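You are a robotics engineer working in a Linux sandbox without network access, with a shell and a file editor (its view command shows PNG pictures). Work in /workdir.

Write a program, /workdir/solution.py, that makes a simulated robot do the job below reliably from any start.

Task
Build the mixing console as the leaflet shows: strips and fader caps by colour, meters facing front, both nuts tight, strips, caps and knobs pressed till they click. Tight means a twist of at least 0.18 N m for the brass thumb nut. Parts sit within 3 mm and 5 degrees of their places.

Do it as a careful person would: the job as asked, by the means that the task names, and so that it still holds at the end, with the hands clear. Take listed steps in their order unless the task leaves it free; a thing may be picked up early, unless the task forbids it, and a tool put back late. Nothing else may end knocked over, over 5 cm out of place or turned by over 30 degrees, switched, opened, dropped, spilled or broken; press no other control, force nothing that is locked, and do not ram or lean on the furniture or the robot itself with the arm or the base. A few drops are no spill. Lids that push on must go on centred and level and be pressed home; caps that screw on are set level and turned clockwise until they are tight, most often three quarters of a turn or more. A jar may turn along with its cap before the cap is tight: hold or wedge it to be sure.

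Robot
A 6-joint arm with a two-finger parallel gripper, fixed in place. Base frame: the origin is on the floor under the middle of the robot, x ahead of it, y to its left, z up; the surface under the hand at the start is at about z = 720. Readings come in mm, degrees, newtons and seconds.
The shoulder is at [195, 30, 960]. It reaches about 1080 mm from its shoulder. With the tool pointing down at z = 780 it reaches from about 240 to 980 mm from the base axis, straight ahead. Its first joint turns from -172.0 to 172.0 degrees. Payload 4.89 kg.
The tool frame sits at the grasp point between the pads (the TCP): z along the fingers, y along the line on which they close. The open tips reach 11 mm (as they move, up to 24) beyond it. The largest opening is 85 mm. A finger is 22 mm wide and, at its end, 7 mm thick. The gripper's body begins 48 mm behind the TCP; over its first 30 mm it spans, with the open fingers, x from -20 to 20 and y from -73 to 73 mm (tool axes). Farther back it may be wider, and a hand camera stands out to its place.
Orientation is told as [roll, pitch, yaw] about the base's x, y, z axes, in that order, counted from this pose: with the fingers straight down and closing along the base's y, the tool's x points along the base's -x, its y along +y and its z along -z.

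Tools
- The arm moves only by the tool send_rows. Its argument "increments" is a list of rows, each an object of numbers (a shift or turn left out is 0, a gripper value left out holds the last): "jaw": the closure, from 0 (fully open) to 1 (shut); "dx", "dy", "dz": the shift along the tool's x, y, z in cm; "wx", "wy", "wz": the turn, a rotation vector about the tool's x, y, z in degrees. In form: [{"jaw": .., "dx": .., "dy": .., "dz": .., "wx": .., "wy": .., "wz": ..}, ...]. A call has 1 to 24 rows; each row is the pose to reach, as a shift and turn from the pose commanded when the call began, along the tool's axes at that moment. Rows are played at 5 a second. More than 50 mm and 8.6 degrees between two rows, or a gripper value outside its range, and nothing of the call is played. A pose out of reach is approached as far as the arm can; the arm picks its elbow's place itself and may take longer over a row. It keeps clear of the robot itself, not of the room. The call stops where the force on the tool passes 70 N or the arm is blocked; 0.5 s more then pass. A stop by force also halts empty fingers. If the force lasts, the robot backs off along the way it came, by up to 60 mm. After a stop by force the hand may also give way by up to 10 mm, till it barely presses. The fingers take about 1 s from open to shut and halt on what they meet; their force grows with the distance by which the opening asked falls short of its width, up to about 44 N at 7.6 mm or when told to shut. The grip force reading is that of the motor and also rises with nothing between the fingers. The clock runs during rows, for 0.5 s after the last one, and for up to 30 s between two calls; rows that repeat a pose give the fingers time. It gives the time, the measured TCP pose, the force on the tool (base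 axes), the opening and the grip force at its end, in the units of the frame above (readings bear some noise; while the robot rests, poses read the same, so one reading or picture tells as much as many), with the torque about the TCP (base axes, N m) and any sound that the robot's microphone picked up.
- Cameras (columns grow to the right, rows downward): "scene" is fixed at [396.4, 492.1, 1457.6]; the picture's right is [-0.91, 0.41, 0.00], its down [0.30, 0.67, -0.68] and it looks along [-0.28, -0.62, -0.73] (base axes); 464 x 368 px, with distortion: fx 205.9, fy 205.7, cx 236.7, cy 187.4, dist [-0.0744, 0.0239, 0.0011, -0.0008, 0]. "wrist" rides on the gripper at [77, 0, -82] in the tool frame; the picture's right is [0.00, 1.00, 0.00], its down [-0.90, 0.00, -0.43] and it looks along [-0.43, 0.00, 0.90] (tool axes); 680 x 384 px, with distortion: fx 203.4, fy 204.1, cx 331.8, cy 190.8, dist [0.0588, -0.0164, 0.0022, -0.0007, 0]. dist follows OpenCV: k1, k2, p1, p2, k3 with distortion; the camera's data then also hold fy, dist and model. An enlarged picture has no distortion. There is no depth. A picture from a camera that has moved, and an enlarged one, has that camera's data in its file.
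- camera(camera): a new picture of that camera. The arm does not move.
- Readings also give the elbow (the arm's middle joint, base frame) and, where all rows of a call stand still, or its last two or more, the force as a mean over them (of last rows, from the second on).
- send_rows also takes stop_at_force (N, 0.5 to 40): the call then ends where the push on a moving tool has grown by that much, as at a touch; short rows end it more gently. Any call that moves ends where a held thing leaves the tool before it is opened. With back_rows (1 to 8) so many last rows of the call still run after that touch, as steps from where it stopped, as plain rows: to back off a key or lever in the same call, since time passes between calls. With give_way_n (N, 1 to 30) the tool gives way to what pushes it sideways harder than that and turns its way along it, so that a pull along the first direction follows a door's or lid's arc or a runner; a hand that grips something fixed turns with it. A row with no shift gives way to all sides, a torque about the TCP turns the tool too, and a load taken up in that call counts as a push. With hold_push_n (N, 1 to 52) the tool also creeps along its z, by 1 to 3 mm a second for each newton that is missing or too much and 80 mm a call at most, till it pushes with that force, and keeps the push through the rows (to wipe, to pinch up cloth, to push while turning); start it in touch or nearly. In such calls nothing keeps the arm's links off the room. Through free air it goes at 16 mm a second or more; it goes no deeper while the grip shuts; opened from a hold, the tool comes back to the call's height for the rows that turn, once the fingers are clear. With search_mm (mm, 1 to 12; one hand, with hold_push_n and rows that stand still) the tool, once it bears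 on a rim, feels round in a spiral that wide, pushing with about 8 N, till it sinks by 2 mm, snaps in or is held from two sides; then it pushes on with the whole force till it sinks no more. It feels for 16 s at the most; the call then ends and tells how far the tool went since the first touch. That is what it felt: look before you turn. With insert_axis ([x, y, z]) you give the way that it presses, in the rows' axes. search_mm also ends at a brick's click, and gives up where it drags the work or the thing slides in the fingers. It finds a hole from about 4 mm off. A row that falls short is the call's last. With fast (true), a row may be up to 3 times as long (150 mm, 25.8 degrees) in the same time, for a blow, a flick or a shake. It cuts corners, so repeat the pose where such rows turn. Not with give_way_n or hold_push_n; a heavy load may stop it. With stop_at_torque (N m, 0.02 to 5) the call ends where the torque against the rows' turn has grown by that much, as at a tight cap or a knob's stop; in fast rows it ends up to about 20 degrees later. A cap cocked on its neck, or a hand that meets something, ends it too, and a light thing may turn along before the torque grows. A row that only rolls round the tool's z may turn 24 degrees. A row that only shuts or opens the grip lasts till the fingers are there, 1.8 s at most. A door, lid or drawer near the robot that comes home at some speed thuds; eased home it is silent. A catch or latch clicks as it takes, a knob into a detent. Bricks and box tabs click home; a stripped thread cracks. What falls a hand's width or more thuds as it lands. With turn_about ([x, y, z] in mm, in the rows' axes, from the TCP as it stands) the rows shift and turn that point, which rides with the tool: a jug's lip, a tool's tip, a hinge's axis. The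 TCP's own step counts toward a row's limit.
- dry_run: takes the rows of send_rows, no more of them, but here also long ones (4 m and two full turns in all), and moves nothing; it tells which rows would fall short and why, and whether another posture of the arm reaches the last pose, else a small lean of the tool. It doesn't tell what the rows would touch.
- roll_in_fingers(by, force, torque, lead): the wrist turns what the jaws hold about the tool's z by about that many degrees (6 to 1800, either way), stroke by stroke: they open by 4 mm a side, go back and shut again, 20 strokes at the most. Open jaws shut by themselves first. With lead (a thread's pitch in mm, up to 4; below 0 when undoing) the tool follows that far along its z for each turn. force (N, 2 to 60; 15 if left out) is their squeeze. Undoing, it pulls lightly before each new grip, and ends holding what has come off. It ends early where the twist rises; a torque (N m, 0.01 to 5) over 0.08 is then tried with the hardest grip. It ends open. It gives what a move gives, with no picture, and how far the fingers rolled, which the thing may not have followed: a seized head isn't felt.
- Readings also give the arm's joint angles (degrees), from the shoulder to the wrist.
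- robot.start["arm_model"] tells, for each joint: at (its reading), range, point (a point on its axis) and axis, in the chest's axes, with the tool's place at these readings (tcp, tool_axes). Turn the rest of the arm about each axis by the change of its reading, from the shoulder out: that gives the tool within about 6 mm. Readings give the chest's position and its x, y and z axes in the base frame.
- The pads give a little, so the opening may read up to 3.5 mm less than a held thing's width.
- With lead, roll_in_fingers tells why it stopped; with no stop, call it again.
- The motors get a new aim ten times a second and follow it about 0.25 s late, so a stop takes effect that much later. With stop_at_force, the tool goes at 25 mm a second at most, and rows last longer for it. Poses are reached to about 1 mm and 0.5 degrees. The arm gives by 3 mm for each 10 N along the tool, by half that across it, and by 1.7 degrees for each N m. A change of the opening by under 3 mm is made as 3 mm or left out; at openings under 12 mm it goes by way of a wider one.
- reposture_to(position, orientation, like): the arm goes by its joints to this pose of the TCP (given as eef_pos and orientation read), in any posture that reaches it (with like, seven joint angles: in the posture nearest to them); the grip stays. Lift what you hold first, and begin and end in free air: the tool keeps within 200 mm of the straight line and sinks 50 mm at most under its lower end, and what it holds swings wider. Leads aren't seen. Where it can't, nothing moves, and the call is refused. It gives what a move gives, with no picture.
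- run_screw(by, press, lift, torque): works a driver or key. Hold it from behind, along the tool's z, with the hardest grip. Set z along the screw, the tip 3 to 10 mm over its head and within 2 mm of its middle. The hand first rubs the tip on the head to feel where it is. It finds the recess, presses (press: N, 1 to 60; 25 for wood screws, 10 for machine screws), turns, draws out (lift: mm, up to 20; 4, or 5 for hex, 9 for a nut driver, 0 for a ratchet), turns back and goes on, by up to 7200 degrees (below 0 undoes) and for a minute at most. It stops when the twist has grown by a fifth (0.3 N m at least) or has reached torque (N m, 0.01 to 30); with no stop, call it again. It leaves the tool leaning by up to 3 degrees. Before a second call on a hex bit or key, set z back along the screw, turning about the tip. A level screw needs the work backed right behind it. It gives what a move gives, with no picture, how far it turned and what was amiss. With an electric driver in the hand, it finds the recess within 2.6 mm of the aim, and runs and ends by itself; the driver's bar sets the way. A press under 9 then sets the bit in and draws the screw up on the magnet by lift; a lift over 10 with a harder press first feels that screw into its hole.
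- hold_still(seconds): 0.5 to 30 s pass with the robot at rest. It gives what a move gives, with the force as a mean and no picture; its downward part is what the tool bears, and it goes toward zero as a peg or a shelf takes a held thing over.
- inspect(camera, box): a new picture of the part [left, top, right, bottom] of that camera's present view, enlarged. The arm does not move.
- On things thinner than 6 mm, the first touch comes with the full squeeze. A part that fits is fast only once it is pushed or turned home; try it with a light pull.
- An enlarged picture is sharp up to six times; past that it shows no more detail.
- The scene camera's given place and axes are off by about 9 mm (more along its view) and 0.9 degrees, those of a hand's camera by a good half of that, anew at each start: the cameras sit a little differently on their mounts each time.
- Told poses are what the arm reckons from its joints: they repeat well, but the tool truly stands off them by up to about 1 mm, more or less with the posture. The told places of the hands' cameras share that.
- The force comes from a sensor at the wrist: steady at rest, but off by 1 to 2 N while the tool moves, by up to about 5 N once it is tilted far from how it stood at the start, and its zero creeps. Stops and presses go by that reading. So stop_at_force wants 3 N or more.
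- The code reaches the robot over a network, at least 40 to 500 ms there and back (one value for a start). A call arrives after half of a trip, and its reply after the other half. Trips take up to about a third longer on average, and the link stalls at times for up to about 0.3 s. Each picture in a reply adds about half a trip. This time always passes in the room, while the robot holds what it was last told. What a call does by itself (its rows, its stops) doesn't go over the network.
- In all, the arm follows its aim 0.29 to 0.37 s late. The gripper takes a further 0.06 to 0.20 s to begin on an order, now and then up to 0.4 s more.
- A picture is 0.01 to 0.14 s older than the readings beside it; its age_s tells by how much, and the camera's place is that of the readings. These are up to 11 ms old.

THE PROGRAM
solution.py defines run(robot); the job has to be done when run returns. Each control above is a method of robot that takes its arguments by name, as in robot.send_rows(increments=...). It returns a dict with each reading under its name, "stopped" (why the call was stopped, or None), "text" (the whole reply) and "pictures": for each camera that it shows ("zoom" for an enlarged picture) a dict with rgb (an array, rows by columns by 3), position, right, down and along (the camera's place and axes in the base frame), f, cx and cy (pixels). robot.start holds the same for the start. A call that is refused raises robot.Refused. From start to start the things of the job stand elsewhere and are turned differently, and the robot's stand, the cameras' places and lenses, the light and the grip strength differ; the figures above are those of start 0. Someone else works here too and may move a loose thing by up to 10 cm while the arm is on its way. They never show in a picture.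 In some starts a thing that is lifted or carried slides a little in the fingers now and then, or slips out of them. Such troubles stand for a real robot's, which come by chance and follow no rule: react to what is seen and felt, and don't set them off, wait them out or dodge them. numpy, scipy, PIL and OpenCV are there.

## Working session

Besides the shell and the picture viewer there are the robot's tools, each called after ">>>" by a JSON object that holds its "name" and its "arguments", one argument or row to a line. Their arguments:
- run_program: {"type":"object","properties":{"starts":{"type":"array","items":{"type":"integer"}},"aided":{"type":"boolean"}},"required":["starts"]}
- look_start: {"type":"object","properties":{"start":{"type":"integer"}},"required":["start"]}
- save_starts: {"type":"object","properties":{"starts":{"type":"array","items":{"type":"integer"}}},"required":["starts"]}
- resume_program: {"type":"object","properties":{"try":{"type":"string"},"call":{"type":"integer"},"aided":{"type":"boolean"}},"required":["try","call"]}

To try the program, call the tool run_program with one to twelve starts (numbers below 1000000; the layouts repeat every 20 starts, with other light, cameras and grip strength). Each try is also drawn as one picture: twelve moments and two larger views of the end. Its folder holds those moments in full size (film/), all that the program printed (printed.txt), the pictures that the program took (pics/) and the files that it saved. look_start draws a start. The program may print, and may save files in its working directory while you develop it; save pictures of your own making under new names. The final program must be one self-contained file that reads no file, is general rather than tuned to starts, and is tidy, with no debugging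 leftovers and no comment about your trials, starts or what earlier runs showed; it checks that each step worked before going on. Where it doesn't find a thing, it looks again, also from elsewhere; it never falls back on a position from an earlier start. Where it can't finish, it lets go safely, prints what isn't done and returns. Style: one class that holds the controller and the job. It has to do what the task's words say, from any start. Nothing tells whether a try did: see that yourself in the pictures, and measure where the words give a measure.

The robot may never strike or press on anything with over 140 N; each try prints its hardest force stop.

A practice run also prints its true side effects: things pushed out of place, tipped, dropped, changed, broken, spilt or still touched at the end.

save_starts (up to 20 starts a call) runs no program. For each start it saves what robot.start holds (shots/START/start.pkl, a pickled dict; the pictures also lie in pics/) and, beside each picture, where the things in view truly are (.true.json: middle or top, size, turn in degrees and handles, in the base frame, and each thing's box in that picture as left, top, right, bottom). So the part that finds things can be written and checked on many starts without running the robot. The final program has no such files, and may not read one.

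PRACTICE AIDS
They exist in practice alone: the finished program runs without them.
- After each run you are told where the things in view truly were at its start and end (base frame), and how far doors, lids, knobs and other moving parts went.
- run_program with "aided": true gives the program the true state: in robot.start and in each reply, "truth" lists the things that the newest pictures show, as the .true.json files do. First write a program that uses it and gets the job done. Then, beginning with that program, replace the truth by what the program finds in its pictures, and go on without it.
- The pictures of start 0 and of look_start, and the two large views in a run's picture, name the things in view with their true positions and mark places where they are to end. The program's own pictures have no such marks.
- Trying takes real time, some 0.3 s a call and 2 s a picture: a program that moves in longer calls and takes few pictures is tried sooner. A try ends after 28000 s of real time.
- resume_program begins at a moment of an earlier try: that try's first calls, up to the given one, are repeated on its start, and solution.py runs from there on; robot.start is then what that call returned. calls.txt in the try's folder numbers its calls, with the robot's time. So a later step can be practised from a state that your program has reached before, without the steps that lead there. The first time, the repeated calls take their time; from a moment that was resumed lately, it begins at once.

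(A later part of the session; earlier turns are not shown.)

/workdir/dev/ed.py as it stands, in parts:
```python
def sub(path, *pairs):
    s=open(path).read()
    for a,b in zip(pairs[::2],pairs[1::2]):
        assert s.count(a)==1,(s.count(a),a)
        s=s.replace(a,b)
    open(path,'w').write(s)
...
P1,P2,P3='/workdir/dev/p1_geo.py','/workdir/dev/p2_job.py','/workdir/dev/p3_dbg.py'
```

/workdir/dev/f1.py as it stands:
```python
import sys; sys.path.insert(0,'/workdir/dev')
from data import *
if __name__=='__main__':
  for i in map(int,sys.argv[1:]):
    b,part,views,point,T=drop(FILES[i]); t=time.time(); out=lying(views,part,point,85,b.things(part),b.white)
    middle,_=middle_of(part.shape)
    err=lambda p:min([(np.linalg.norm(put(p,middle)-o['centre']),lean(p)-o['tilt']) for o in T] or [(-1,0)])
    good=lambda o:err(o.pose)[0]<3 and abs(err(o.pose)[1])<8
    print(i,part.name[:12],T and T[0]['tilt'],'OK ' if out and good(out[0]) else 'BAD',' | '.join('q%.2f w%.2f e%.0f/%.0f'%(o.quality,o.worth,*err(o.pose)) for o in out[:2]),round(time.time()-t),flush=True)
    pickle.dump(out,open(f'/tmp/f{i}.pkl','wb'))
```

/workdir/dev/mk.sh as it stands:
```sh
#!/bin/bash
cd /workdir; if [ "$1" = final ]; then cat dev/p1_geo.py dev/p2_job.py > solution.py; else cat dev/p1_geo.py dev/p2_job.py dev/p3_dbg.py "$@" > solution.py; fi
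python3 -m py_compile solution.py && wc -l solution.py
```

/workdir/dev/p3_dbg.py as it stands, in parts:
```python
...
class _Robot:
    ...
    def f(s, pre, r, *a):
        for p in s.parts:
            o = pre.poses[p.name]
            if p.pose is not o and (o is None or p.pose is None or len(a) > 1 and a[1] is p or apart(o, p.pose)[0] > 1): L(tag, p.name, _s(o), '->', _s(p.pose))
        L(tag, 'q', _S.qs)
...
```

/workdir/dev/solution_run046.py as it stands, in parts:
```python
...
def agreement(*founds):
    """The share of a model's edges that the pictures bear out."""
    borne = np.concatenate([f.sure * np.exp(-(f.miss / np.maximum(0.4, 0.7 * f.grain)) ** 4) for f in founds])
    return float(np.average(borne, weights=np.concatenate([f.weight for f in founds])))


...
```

```bash
cd /workdir; cat dev/ed.py; cat dev/fall.sh; cat dev/margins.py; nproc
```

```text
def sub(path, *pairs):
    s=open(path).read()
    for a,b in zip(pairs[::2],pairs[1::2]):
        assert s.count(a)==1,(s.count(a),a)
        s=s.replace(a,b)
    open(path,'w').write(s)
def method(name,new,path='/workdir/dev/p2_job.py'):
    """replace the method/function `name` by new text"""
    import re
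    s=open(path).read()
    m=re.search(r'^( *)def '+name+r'\(.*?(?=\n\n+ {0,4}(?:def |# -----|class |@)|\Z)',s,re.S|re.M)
    ind=len(m.group(1)); start=m.start()
    e=re.search(r'\n\n+ {0,%d}(?:def |# -----|class |@)'%ind,s[start:])
    end=start+e.start() if e else len(s)
    open(path,'w').write(s[:start]+new.strip('\n')+s[end:]+('' if e else '\n'))
P1,P2,P3='/workdir/dev/p1_geo.py','/workdir/dev/p2_job.py','/workdir/dev/p3_dbg.py'
export OMP_NUM_THREADS=1 OPENBLAS_NUM_THREADS=1; cd /workdir
python3 dev/f1.py $(echo "$@" | tr ' ' '\n' | sed -n '1~2p') > /tmp/o1 2>&1 & python3 dev/f1.py $(echo "$@" | tr ' ' '\n' | sed -n '2~2p') > /tmp/o2 2>&1; wait; sort -n /tmp/o1 /tmp/o2
# tails of the match qualities in debug logs: python3 dev/margins.py RUNPREFIX...
import sys,glob,re,collections,numpy as np
D=collections.defaultdict(list)
for f in sorted(sum((glob.glob(f'/workdir/runs/{a}*/log.txt') for a in sys.argv[1:]),[])):
    run=f.split('/')[-2].replace('_start','/'); pic=0
    for l in open(f):
        m=re.search(r'inspect pic (\d+)',l)
        if m: pic=int(m.group(1))
        m=re.search(r'\] (see_frame|frame|SITS \w+|HELD) (.*)\[([\d., ]+)\]\s*$',l)
        if not m: continue
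        qs=[float(x) for x in m.group(3).split(',')]; tag=m.group(1).split()[0]
        if tag in('SITS','HELD'):
            sort=next(s for s in('knob','cap','strip','bridge','nut') if s in m.group(2)); tag+=' '+sort
            if tag=='HELD knob': qs=qs[:-1]
        D[tag].append((max(qs),run,pic))
for k,v in sorted(D.items()):
    v.sort(); q=np.array([a[0] for a in v]); print(k,len(q),'median %.2f p5 %.2f'%(np.median(q),np.percentile(q,5)),' '.join('%.2f@%s:%d'%a for a in v[:5]))
2
```

```bash
cd /workdir; cat /tmp/s3.py; echo ------; cat /tmp/s2.py; echo -----; cat /tmp/d5.py
```

```text
import pickle,numpy as np,collections
R=pickle.load(open('/tmp/q1.pkl','rb'))+pickle.load(open('/tmp/q2.pkl','rb'))
V={'old':lambda m,g,s,w:np.average(s*np.exp(-(m/np.maximum(.4,.7*g))**4),weights=w),
 'tol1.0':lambda m,g,s,w:np.average(s*np.exp(-(m/np.maximum(.4,1.0*g))**4),weights=w),
 'tol1.3':lambda m,g,s,w:np.average(s*np.exp(-(m/np.maximum(.4,1.3*g))**4),weights=w)}
for tag in sorted({r[0] for r in R}):
    print('%-14s'%tag,end='')
    for k,f in V.items():
        q=np.array([f(*r[3:]) for r in R if r[0]==tag]); print(k,len(q),np.percentile(q,[0,5,50] if 'ok' in tag else [100,95,50]).round(2),end='  ')
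    print()
------
import sys,re; sys.path.insert(0,'/workdir/dev')
from off import *
out=[]
def rec(tag,run,pic,v,shape,pose,sc):
    e=showing(v,shape,pose,sc)
    if len(e)>=8:
        f=match(v,e,pose,.8); out.append((tag,run,pic,f.miss,f.grain,f.sure,f.weight))
for run in sys.argv[2:]:
    pic=0; seen=set()
    for l in open(f'/workdir/runs/{run}/log.txt'):
        m=re.search(r'inspect pic (\d+)',l)
        if m: pic=int(m.group(1))
        if '] see_frame' in l and pic not in seen:
            seen.add(pic)
            if 'PLACE' and (b:=load(run,pic))[0].held and b[0].held.part.sort=='bridge': b=load(run,pic-1)
            b,v=b; shape=b.console_shape(); sc=b.hand_solids()+[s for p in b.standing() if p.seated is None for s in solids_at(p.pose,p.shape)]
            p,q=fit([v],shape,b.frame,(3,3,.4,0,0,1),sc); rec('frame ok',run,pic,v,shape,p,sc)
            for d in ((9,0),(0,46),(30,20),(0,-12))[:4*(len(seen)%2)]:
                w,q=fit([v],shape,shift(*d)@p,(6,6,.4,0,0,2),sc,reaches=(5,3,1.5,1,.7))
                if apart(w,p)[0]>2: rec('frame wrong',run,pic,v,shape,w,sc)
            if not b.held:
                b.set_frame(p)
                for part in b.parts:
                    if part.host and part.host.seated is None: continue
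                    seat=b.seat_of(part); s=b.screens(part); per=part.kind.period
                    if part.sort=='nut' and b.P['meter bridge'].seated is None: continue
                    for tag,st in ((('ok',seat),('high',shift(z=8)@seat)) if part.seated is not None else (('absent',seat),)):
                        w,q=fit([v],part.shape,st,(1,1,0,0,0,1.5*(per>0)),s)
                        if tag=='ok' or apart(w,st)[0]<2.2: rec(part.sort+' '+tag,run,pic,v,part.shape,w,s)
pickle.dump(out,open(sys.argv[1],'wb'))
-----
import sys,json,re; sys.path.insert(0,'/workdir/dev')
from off import *
log=open('/workdir/runs/048_start135/log.txt').read()
pic=int(re.findall(r'inspect pic (\d+)',log[:log.index('HELD meter')])[-1])
b,v=load('048_start135',pic); held=b.held; mount=inv(b.tool)@v.told
def V(n):
    d=json.load(open(f'/workdir/runs/047_start135/pics/{n:03d}_zoom.json')); d['rgb']=cv2.imread(f'/workdir/runs/047_start135/pics/{n:03d}_zoom.png')[...,::-1]
    v=view_of(d,b.mount_error); b.tool=v.told@inv(mount); return v
print(S6(b.frame))
b.held=None; b.gap=85; b.P['meter bridge'].pose=None
v=V(327); shape=b.console_shape(); sc=b.hand_solids()
G=likely_poses(v,shape,b.floor,b.frame[:2,3],380,360,4); print([S6(g) for g in G])
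for g in G+[b.frame]:
    p,q=fit([v],shape,g,(8,8,15,0,0,4),sc,reaches=(8,5,3,2,1)); print(S6(p),round(q,2),round(share_shown(v,shape,p),2))
ims=[draw(v,[(shape,p,sc)])]
b.held=held; b.gap=30; vs=[V(310),V(311)]
b.see_held(vs); sc=b.hand_solids()
for views in (vs,vs[:1],vs[1:]):
    p,q=fit(views,shape,b.frame,(3,3,.4,0,0,1),sc); print(S6(p),round(q,2))
p,q=fit(vs,shape,b.frame,(3,3,.4,0,0,1),sc)
ims+=[draw(v,[(shape,p,sc)]) for v in vs]; sheet(ims)
```

```bash
cd /workdir; python3 - <<'E'
import sys; sys.path.insert(0,'dev')
from ed import *
sub(P1,"np.maximum(0.4, 0.7 * f.grain)","np.maximum(0.4, f.grain)")
E
dev/mk.sh; time timeout 570 bash dev/fall.sh $(seq 0 30) | cut -c1-150
```

```text
1766 solution.py
0 red strip 41 OK  q0.92 w1.41 e1/-1 21
1 green strip 83 OK  q0.80 w0.61 e1/-1 | q0.80 w0.61 e1/-1 63
2 meter bridge 95 OK  q0.88 w1.19 e1/-0 21
3 right nut 0 OK  q0.89 w0.86 e1/1 4
4 left nut 5 OK  q0.95 w1.01 e1/1 4
5 yellow fader 0 OK  q0.90 w1.25 e1/1 7
6 blue fader c 90 OK  q0.78 w0.59 e1/-1 | q0.84 w-0.90 e29/-90 9
7 yellow strip 39 OK  q0.83 w1.20 e1/1 21
8 blue strip 56 OK  q0.83 w0.83 e1/1 | q0.87 w-0.71 e63/-17 27
9 meter bridge 95 OK  q0.82 w0.96 e0/-0 29
10 right nut 44 OK  q0.86 w0.89 e1/-0 3
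11 left nut 0 OK  q0.93 w0.94 e1/0 3
12 red strip 21 OK  q0.92 w1.52 e1/0 24
13 white strip 39 OK  q0.90 w1.42 e1/-1 25
14 green strip 0 OK  q0.91 w1.53 e1/0 18
15 meter bridge 95 OK  q0.88 w1.16 e1/-0 24
16 right nut 180 OK  q0.75 w0.56 e1/-0 4
17 left nut 0 OK  q0.94 w1.00 e1/0 4
18 yellow fader 90 OK  q0.68 w0.57 e1/2 | q0.45 w0.09 e57/70 17
19 blue fader c 52 OK  q0.82 w1.04 e1/-1 | q0.39 w-0.02 e88/56 20
20 yellow strip 0 OK  q0.91 w1.39 e1/0 25
21 blue strip 39 OK  q0.89 w1.37 e1/-1 | q0.38 w-0.02 e49/112 31
22 red strip 83 OK  q0.76 w0.74 e1/0 24
23 white strip 83 OK  q0.76 w0.75 e1/0 22
24 green strip 0 OK  q0.88 w1.31 e1/0 18
25 meter bridge 95 OK  q0.82 w0.90 e1/-1 31
26 left nut 25 OK  q0.76 w0.67 e1/-0 3
27 right nut 0 OK  q0.88 w0.89 e1/0 4
28 yellow strip 39 OK  q0.63 w0.61 e1/1 27
29 red strip 83 OK  q0.71 w0.49 e1/0 | q0.16 w-0.44 e85/1 67
30 white strip 32 OK  q0.63 w0.67 e1/1 | q0.32 w-0.09 e74/134 73
real	5m56.268s
user	11m10.490s
sys	0m0.511s
```

```bash
cd /workdir; time timeout 575 bash dev/fall.sh $(seq 31 58) | cut -c1-150
```

```text
31 green strip 90 OK  q0.70 w0.50 e1/-1 | q0.36 w-0.07 e10/8 68
32 meter bridge 8 OK  q0.64 w0.60 e1/0 28
33 green strip 83 OK  q0.75 w0.53 e1/-1 25
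34 meter bridge 167 OK  q0.76 w0.64 e1/0 24
35 left nut 30 OK  q0.90 w0.93 e1/-0 3
36 right nut 0 OK  q0.88 w0.88 e1/1 4
37 left nut 0 OK  q0.93 w0.79 e1/0 5
38 right nut 0 OK  q0.94 w0.92 e1/1 5
39 yellow fader 0 OK  q0.80 w1.11 e1/1 11
40 blue fader c 0 OK  q0.83 w1.28 e1/1 8
41 red fader ca 90 BAD q0.53 w0.10 e384/26 | q0.44 w0.07 e302/-36 31
42 white fader  0 OK  q0.80 w1.29 e1/0 7
43 green fader  180 OK  q0.76 w0.64 e1/-1 | q0.45 w0.04 e52/-65 25
44 knob of the  0 OK  q0.73 w0.79 e1/1 5
45 knob of the  0 OK  q0.72 w0.77 e1/0 5
46 knob of the  0 OK  q0.67 w0.48 e1/2 | q0.61 w0.38 e1/1 19
47 knob of the  0 OK  q0.69 w0.67 e1/1 5
48 right nut 0 OK  q0.93 w0.98 e1/1 5
49 left nut 0 OK  q0.89 w0.91 e1/0 5
50 yellow fader 180 BAD q0.40 w0.00 e246/-83 | q0.25 w-0.13 e237/-104 28
51 blue fader c 90 OK  q0.69 w0.73 e1/-1 | q0.36 w-0.08 e136/-58 11
52 red fader ca 52 OK  q0.81 w1.07 e1/3 9
53 white fader  90 OK  q0.72 w0.82 e1/0 | q0.76 w-1.18 e76/-1 12
54 green fader  180 BAD q0.47 w0.10 e78/-129 | q0.46 w0.09 e78/-129 29
55 knob of the  44 OK  q0.69 w0.62 e1/-1 5
56 knob of the  90 BAD q0.75 w0.62 e51/-1 3
57 left nut 120 BAD q0.40 w-0.00 e173/-67 | q0.37 w-0.03 e187/-45 24
58 right nut 0 OK  q0.94 w1.00 e2/0 4
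real	3m57.814s
user	6m46.377s
sys	0m0.819s
```

```bash
cd /workdir; time timeout 575 bash dev/fall.sh $(seq 59 78) | cut -c1-150; python3 /tmp/s3.py
```

```text
59 yellow fader 180 BAD q0.36 w-0.10 e297/-112 | q0.35 w-0.12 e309/-175 33
60 blue fader c 0 OK  q0.86 w1.44 e1/0 9
61 red fader ca 0 OK  q0.76 w1.18 e1/1 9
62 white fader  0 OK  q0.79 w1.08 e1/0 | q0.81 w-0.72 e38/1 11
63 green fader  0 OK  q0.82 w1.16 e2/1 | q0.78 w-0.88 e71/2 9
64 knob of the  0 OK  q0.76 w0.87 e2/0 | q0.41 w0.02 e42/90 10
65 knob of the  90 OK  q0.79 w0.94 e2/0 | q0.41 w0.02 e45/90 10
66 knob of the  41 OK  q0.63 w0.49 e2/-1 | q0.63 w0.49 e2/-1 23
67 knob of the  41 OK  q0.69 w0.57 e2/-1 5
68 right nut 180 OK  q0.73 w0.56 e0/-0 4
69 left nut 0 OK  q0.81 w0.75 e1/0 5
70 yellow fader 90 OK  q0.68 w0.78 e1/-0 8
71 blue fader c 0 OK  q0.83 w1.28 e1/2 9
72 red fader ca 0 BAD q0.41 w0.02 e218/59 | q0.41 w0.02 e268/81 28
73 white fader  90 OK  q0.67 w0.70 e1/1 | q0.80 w-0.79 e41/-90 10
74 green fader  0 OK  q0.88 w1.33 e1/1 | q0.86 w-0.61 e27/1 10
75 knob of the  0 OK  q0.77 w0.72 e1/0 | q0.36 w-0.05 e46/147 8
76 knob of the  90 OK  q0.65 w0.49 e0/1 | q0.42 w0.03 e56/6 21
77 knob of the  96 OK  q0.63 w0.41 e0/1 | q0.58 w0.33 e1/1 22
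78 knob of the  0 OK  q0.67 w0.48 e1/1 | q0.67 w0.48 e1/1 16
bridge absent old 13 [0.35 0.29 0.15]  tol1.0 13 [0.35 0.31 0.17]  tol1.3 13 [0.36 0.33 0.19]  
bridge high   old 52 [0.54 0.53 0.35]  tol1.0 52 [0.64 0.61 0.44]  tol1.3 52 [0.72 0.69 0.51]  
bridge ok     old 62 [0.25 0.42 0.63]  tol1.0 62 [0.26 0.44 0.73]  tol1.3 62 [0.28 0.47 0.79]  
cap absent    old 220 [0.48 0.46 0.33]  tol1.0 220 [0.5  0.48 0.36]  tol1.3 220 [0.53 0.5  0.4 ]  
cap high      old 81 [0.88 0.85 0.67]  tol1.0 81 [0.9  0.89 0.71]  tol1.3 81 [0.95 0.94 0.76]  
cap ok        old 100 [0.6  0.65 0.8 ]  tol1.0 100 [0.67 0.74 0.85]  tol1.3 100 [0.77 0.83 0.91]  
frame ok      old 253 [0.19 0.59 0.79]  tol1.0 253 [0.22 0.65 0.81]  tol1.3 253 [0.25 0.67 0.85]  
frame wrong   old 512 [0.87 0.69 0.35]  tol1.0 512 [0.91 0.7  0.37]  tol1.3 512 [0.93 0.72 0.4 ]  
knob absent   old 212 [0.24 0.18 0.12]  tol1.0 212 [0.27 0.21 0.15]  tol1.3 212 [0.31 0.24 0.18]  
knob high     old 16 [0.85 0.84 0.72]  tol1.0 16 [0.87 0.87 0.84]  tol1.3 16 [0.94 0.91 0.88]  
knob ok       old 40 [0.64 0.66 0.83]  tol1.0 40 [0.73 0.77 0.88]  tol1.3 40 [0.81 0.84 0.92]  
nut absent    old 47 [0.93 0.58 0.28]  tol1.0 47 [0.93 0.62 0.33]  tol1.3 47 [0.93 0.72 0.37]  
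nut high      old 70 [0.33 0.3  0.26]  tol1.0 70 [0.46 0.34 0.3 ]  tol1.3 70 [0.56 0.37 0.32]  
nut ok        old 72 [0.19 0.56 0.69]  tol1.0 72 [0.27 0.72 0.82]  tol1.3 72 [0.34 0.8  0.89]  
strip absent  old 4 [0.2  0.2  0.17]  tol1.0 4 [0.23 0.23 0.2 ]  tol1.3 4 [0.26 0.26 0.23]  
strip high    old 355 [0.86 0.42 0.31]  tol1.0 355 [0.88 0.48 0.36]  tol1.3 355 [0.93 0.57 0.42]  
strip ok      old 357 [0.17 0.43 0.83]  tol1.0 357 [0.19 0.49 0.92]  tol1.3 357 [0.2  0.53 0.96]  
real	2m23.113s
user	4m2.426s
sys	0m1.307s
```

>>> {"name": "run_program", "arguments": {
  "starts": [135,139,108],
  "aided": true
}}

```text
start 135: the program ran to its end; ended at 1312 s after 530 calls; force stops 0; side effects: none; picture: runs/049_start135/film.png
truly, at the start (base frame, mm): meter bridge middle [697.0, -558.0, 769.0], turned -90.0 degrees; red channel strip middle [587.0, 15.0, 770.0], turned -90.0 degrees; yellow channel strip middle [599.0, -85.0, 770.0], turned -90.0 degrees; green channel strip middle [587.0, 115.0, 770.0], turned -90.0 degrees; blue channel strip middle [599.0, -35.0, 770.0], turned -90.0 degrees; white main strip middle [587.0, 65.0, 769.0], turned -90.0 degrees; brass thumb nut middle [632.0, -495.0, 755.0], turned -90.0 degrees; brass thumb nut middle [632.0, -565.0, 755.0], turned -90.0 degrees; red fader cap middle [515.0, -555.0, 754.0], turned -102.0 degrees; yellow fader cap middle [515.0, -455.0, 754.0], turned -96.0 degrees; green fader cap middle [515.0, -655.0, 754.0], turned -90.0 degrees; blue fader cap middle [515.0, -505.0, 754.0], turned -84.0 degrees; white fader cap middle [515.0, -605.0, 754.0], turned -78.0 degrees; gain knob middle [575.0, -460.0, 755.0], turned -90.0 degrees; gain knob middle [575.0, -510.0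, 755.0], turned -40.0 degrees; gain knob middle [575.0, -560.0, 755.0], turned 10.0 degrees
truly, at the end (base frame, mm): meter bridge middle [648.0, -270.0, 807.0], turned -90.0 degrees; red channel strip middle [574.0, -178.0, 784.0], turned -90.0 degrees; yellow channel strip middle [574.0, -224.0, 784.0], turned -90.0 degrees; green channel strip middle [574.0, -270.0, 784.0], turned -90.0 degrees; blue channel strip middle [574.0, -316.0, 784.0], turned -90.0 degrees; white main strip middle [574.0, -362.0, 783.0], turned -90.0 degrees; brass thumb nut middle [651.0, -162.0, 799.0], turned -117.0 degrees; brass thumb nut middle [651.0, -378.0, 799.0], turned -117.0 degrees; red fader cap middle [537.0, -178.0, 802.0], turned -90.0 degrees; yellow fader cap middle [537.0, -224.0, 802.0], turned -89.0 degrees; green fader cap middle [537.0, -270.0, 802.0], turned -90.0 degrees; blue fader cap middle [537.0, -316.0, 802.0], turned -90.0 degrees; white fader cap middle [537.0, -362.0, 802.0], turned -90.0 degrees; gain knob middle [607.0, -316.0, 803.0], turned -89.0 degrees; gain knob middle [607.0, -224.0, 803.0], turned -89.0 degrees; gain knob middle [607.0, -178.0, 803.0], turned -90.0 degrees
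c232 red fader cap: it slipped out of the fingers
c357 knob of the red strip: it slipped out of the fingers
c530 the console is built
clock 1312.2 calls 530 cpu 84 real 958

start 139: the program ran to its end; ended at 1007 s after 351 calls; force stops 0; side effects: none; picture: runs/049_start139/film.png
truly, at the start (base frame, mm): meter bridge middle [747.0, -558.0, 769.0], turned -90.0 degrees; red channel strip middle [637.0, 15.0, 770.0], turned -90.0 degrees; yellow channel strip middle [649.0, -85.0, 770.0], turned -90.0 degrees; green channel strip middle [637.0, 115.0, 770.0], turned -90.0 degrees; blue channel strip middle [649.0, -35.0, 770.0], turned -90.0 degrees; white main strip middle [637.0, 65.0, 769.0], turned -90.0 degrees; brass thumb nut middle [682.0, -495.0, 755.0], turned -90.0 degrees; brass thumb nut middle [682.0, -565.0, 755.0], turned -90.0 degrees; red fader cap middle [565.0, -555.0, 754.0], turned -102.0 degrees; yellow fader cap middle [565.0, -455.0, 754.0], turned -96.0 degrees; green fader cap middle [565.0, -655.0, 754.0], turned -90.0 degrees; blue fader cap middle [565.0, -505.0, 754.0], turned -84.0 degrees; white fader cap middle [565.0, -605.0, 754.0], turned -78.0 degrees; gain knob middle [625.0, -460.0, 755.0], turned -90.0 degrees; gain knob middle [625.0, -510.0, 755.0], turned -40.0 degrees; gain knob middle [625.0, -560.0, 755.0], turned 10.0 degrees
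truly, at the end (base frame, mm): meter bridge middle [697.0, -270.0, 807.0], turned -90.0 degrees; red channel strip middle [623.0, -178.0, 784.0], turned -90.0 degrees; yellow channel strip middle [624.0, -224.0, 784.0], turned -90.0 degrees; green channel strip middle [624.0, -270.0, 784.0], turned -90.0 degrees; blue channel strip middle [624.0, -316.0, 784.0], turned -90.0 degrees; white main strip middle [624.0, -362.0, 783.0], turned -90.0 degrees; brass thumb nut middle [700.0, -162.0, 799.0], turned -115.0 degrees; brass thumb nut middle [701.0, -378.0, 799.0], turned -116.0 degrees; red fader cap middle [586.0, -178.0, 802.0], turned -90.0 degrees; yellow fader cap middle [587.0, -224.0, 802.0], turned -90.0 degrees; green fader cap middle [587.0, -270.0, 802.0], turned -90.0 degrees; blue fader cap middle [587.0, -316.0, 802.0], turned -90.0 degrees; white fader cap middle [587.0, -362.0, 802.0], turned -89.0 degrees; gain knob middle [657.0, -316.0, 803.0], turned -89.0 degrees; gain knob middle [657.0, -224.0, 803.0], turned -90.0 degrees; gain knob middle [656.0, -178.0, 803.0], turned -90.0 degrees
c351 the console is built
clock 1006.5 calls 351 cpu 27 real 768

start 108: the program ran to its end; ended at 881 s after 360 calls; force stops 0; side effects: none; picture: runs/049_start108/film.png
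truly, at the start (base frame, mm): meter bridge middle [597.0, -558.0, 769.0], turned -90.0 degrees; red channel strip middle [487.0, 15.0, 770.0], turned -90.0 degrees; yellow channel strip middle [499.0, -85.0, 770.0], turned -90.0 degrees; green channel strip middle [487.0, 115.0, 770.0], turned -90.0 degrees; blue channel strip middle [499.0, -35.0, 770.0], turned -90.0 degrees; white main strip middle [487.0, 65.0, 769.0], turned -90.0 degrees; brass thumb nut middle [532.0, -495.0, 755.0], turned -90.0 degrees; brass thumb nut middle [532.0, -565.0, 755.0], turned -90.0 degrees; red fader cap middle [415.0, -555.0, 754.0], turned -102.0 degrees; yellow fader cap middle [415.0, -455.0, 754.0], turned -96.0 degrees; green fader cap middle [415.0, -655.0, 754.0], turned -90.0 degrees; blue fader cap middle [415.0, -505.0, 754.0], turned -84.0 degrees; white fader cap middle [415.0, -605.0, 754.0], turned -78.0 degrees; gain knob middle [475.0, -460.0, 755.0], turned -90.0 degrees; gain knob middle [475.0, -510.0, 755.0], turned -40.0 degrees; gain knob middle [475.0, -560.0, 755.0], turned 10.0 degrees
truly, at the end (base frame, mm): meter bridge middle [548.0, -268.0, 807.0], turned -90.0 degrees; red channel strip middle [473.0, -177.0, 784.0], turned -90.0 degrees; yellow channel strip middle [473.0, -223.0, 784.0], turned -89.0 degrees; green channel strip middle [474.0, -269.0, 784.0], turned -90.0 degrees; blue channel strip middle [474.0, -315.0, 784.0], turned -90.0 degrees; white main strip middle [474.0, -361.0, 783.0], turned -90.0 degrees; brass thumb nut middle [550.0, -161.0, 799.0], turned -116.0 degrees; brass thumb nut middle [551.0, -377.0, 799.0], turned -116.0 degrees; red fader cap middle [436.0, -177.0, 802.0], turned -90.0 degrees; yellow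 fader cap middle [436.0, -224.0, 802.0], turned -89.0 degrees; green fader cap middle [437.0, -269.0, 802.0], turned -90.0 degrees; blue fader cap middle [437.0, -315.0, 802.0], turned -90.0 degrees; white fader cap middle [437.0, -361.0, 802.0], turned -89.0 degrees; gain knob middle [507.0, -315.0, 803.0], turned -89.0 degrees; gain knob middle [506.0, -223.0, 803.0], turned -89.0 degrees; gain knob middle [506.0, -177.0, 803.0], turned -89.0 degrees
c360 the console is built
clock 881.3 calls 360 cpu 27 real 710
```

```bash
cd /workdir; python3 dev/margins.py 049; grep -n "roll" runs/049_start135/log.txt | cut -c1-260 | head -30
```

```text
HELD bridge 3 median 0.75 p5 0.71 0.71@049/139:47 0.75@049/108:49 0.81@049/135:47
HELD cap 15 median 0.89 p5 0.80 0.74@049/135:82 0.83@049/135:79 0.85@049/108:69 0.88@049/135:58 0.88@049/135:61
HELD knob 13 median 0.84 p5 0.79 0.78@049/108:84 0.80@049/108:90 0.81@049/135:90 0.83@049/135:135 0.83@049/139:82
HELD nut 6 median 0.93 p5 0.91 0.91@049/108:53 0.91@049/135:51 0.93@049/135:54 0.93@049/139:51 0.94@049/108:56
HELD strip 16 median 0.82 p5 0.79 0.79@049/139:39 0.79@049/139:42 0.80@049/108:44 0.80@049/139:30 0.80@049/139:36
SITS bridge 15 median 0.66 p5 0.63 0.63@049/135:56 0.63@049/139:56 0.64@049/108:58 0.65@049/108:74 0.65@049/139:48
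SITS cap 45 median 0.81 p5 0.71 0.67@049/139:72 0.70@049/139:90 0.71@049/108:74 0.71@049/135:138 0.74@049/108:93
SITS knob 24 median 0.89 p5 0.75 0.69@049/135:138 0.75@049/135:138 0.78@049/108:93 0.78@049/139:90 0.79@049/108:93
SITS nut 24 median 0.78 p5 0.75 0.73@049/108:58 0.75@049/139:72 0.75@049/139:90 0.76@049/108:93 0.76@049/135:56
SITS strip 90 median 0.84 p5 0.75 0.69@049/135:138 0.70@049/135:84 0.71@049/135:56 0.73@049/135:49 0.74@049/139:49
frame 3 median 0.82 p5 0.82 0.82@049/135:1 0.82@049/139:1 0.83@049/108:1
see_frame 73 median 0.77 p5 0.66 0.61@049/139:54 0.64@049/108:56 0.64@049/139:51 0.65@049/135:131 0.67@049/135:99
352:[ 281.8 c157]    roll_in_fingers {'by': 360, 'force': 15, 'torque': 0.207, 'lead': 1.0} [649.4, -161.9, 827.0] [-0.1, 0.0, -179.8] F [-0.2, -0.5, -0.2] g 42.2 fingers rolled: 360.0 | strokes: 3
355:[ 336.1 c159]    roll_in_fingers {'by': 720, 'force': 15, 'torque': 0.207, 'lead': 1.0} [648.8, -162.2, 821.4] [-0.1, -0.3, -179.5] F [0.2, -0.5, -0.2] g 41.4 fingers rolled: 720.0 | strokes: 5
357:[ 390.3 c161]    roll_in_fingers {'by': 720, 'force': 15, 'torque': 0.207, 'lead': 1.0} [649.2, -161.7, 821.3] [0.4, 0.0, -179.1] F [0.1, 0.2, -0.1] g 42.2 fingers rolled: 720.0 | strokes: 5
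360:[ 438.9 c163]    roll_in_fingers {'by': 720, 'force': 15, 'torque': 0.207, 'lead': 1.0} [649.6, -161.8, 822.4] [0.2, -0.1, -41.6] F [0.5, 0.4, -0.3] g 42.6 fingers rolled: 381.0 | strokes: 5 | stopped: the twist at the wrist rose to the torque asked for
362:[ 455.9 c165]    roll_in_fingers {'by': 30, 'force': 60, 'torque': 0.34199999999999997, 'lead': 1.0} [649.5, -160.8, 823.1] [0.0, -0.2, -74.1] F [0.3, -0.1, -0.2] g 41.0 fingers rolled: 30.0 | strokes: 2
395:[ 499.7 c180]    roll_in_fingers {'by': 360, 'force': 15, 'torque': 0.207, 'lead': 1.0} [650.1, -376.2, 827.4] [-0.1, 0.1, -179.4] F [0.0, 0.1, 0.1] g 42.2 fingers rolled: 360.0 | strokes: 3
398:[ 554.3 c182]    roll_in_fingers {'by': 720, 'force': 15, 'torque': 0.207, 'lead': 1.0} [650.3, -376.5, 823.2] [-0.6, -0.4, -179.1] F [0.4, 0.3, -0.1] g 42.2 fingers rolled: 720.0 | strokes: 5
400:[ 608.2 c184]    roll_in_fingers {'by': 720, 'force': 15, 'torque': 0.207, 'lead': 1.0} [650.2, -376.7, 822.0] [0.0, -0.3, -178.4] F [0.6, -0.4, -0.4] g 42.2 fingers rolled: 720.0 | strokes: 5
403:[ 657.1 c186]    roll_in_fingers {'by': 720, 'force': 15, 'torque': 0.207, 'lead': 1.0} [649.9, -376.5, 823.1] [0.4, 0.0, -40.8] F [0.5, -0.1, -0.1] g 42.6 fingers rolled: 381.0 | strokes: 5 | stopped: the twist at the wrist rose to the torque asked for
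405:[ 674.4 c188]    roll_in_fingers {'by': 30, 'force': 60, 'torque': 0.34199999999999997, 'lead': 1.0} [649.6, -376.4, 823.9] [0.1, 0.3, -74.7] F [0.6, -0.2, -0.3] g 41.0 fingers rolled: 30.0 | strokes: 2
```

View /workdir/runs/049_start135/film.png

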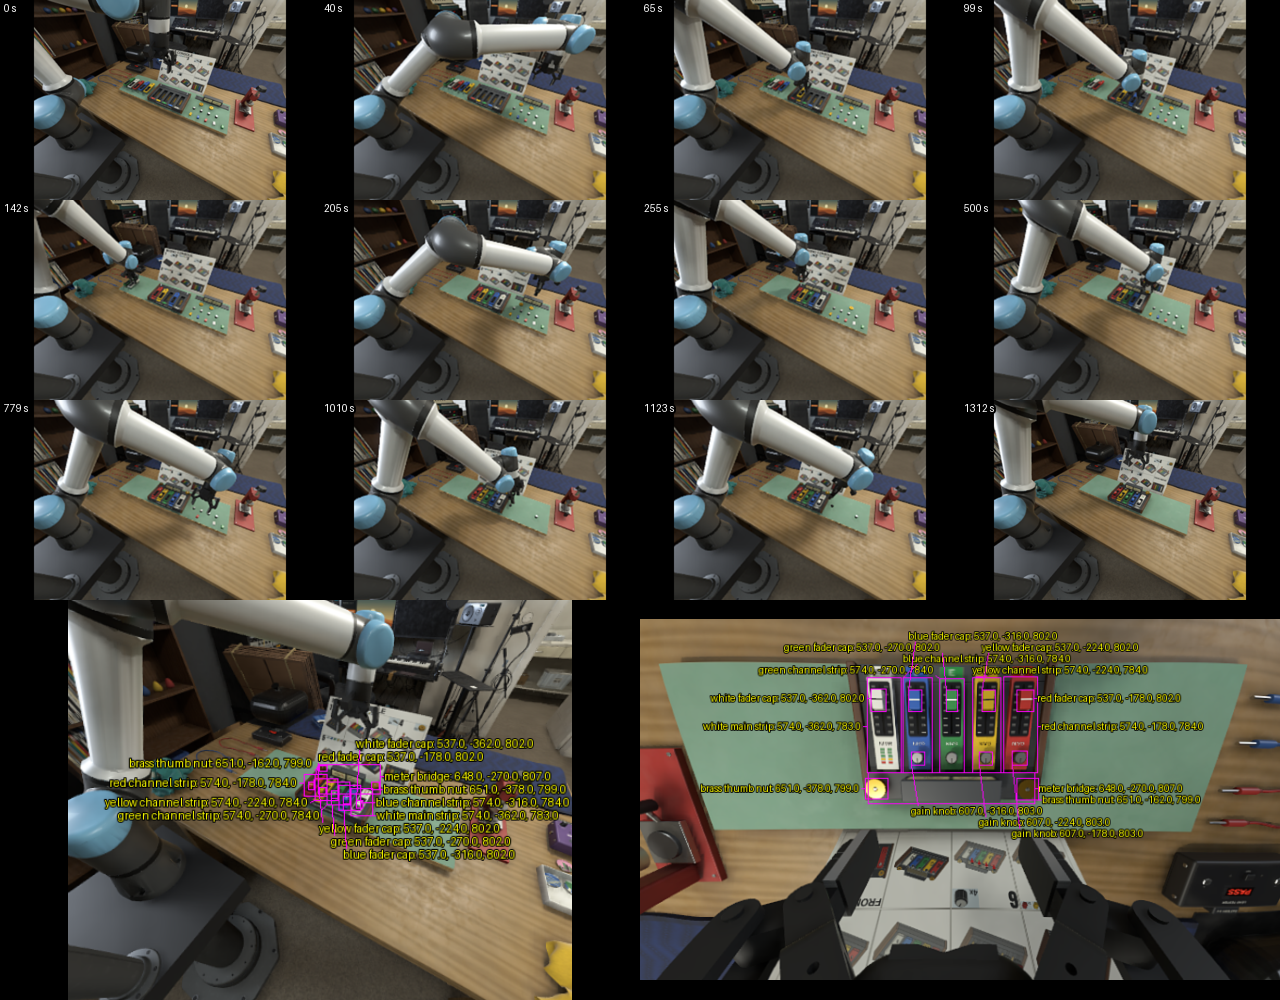

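```bash
cd /workdir; dev/mk.sh final; awk 'length>120' solution.py | wc -l; grep -c '^class ' solution.py; grep -n -i "truth\|open(\|pickle\|debug\|TODO" solution.py; python3 -m pyflakes solution.py 2>&1 | head; cp solution.py dev/solution_run050.py
```

```text
1658 solution.py
0
1
python3.13: No module named pyflakes
```

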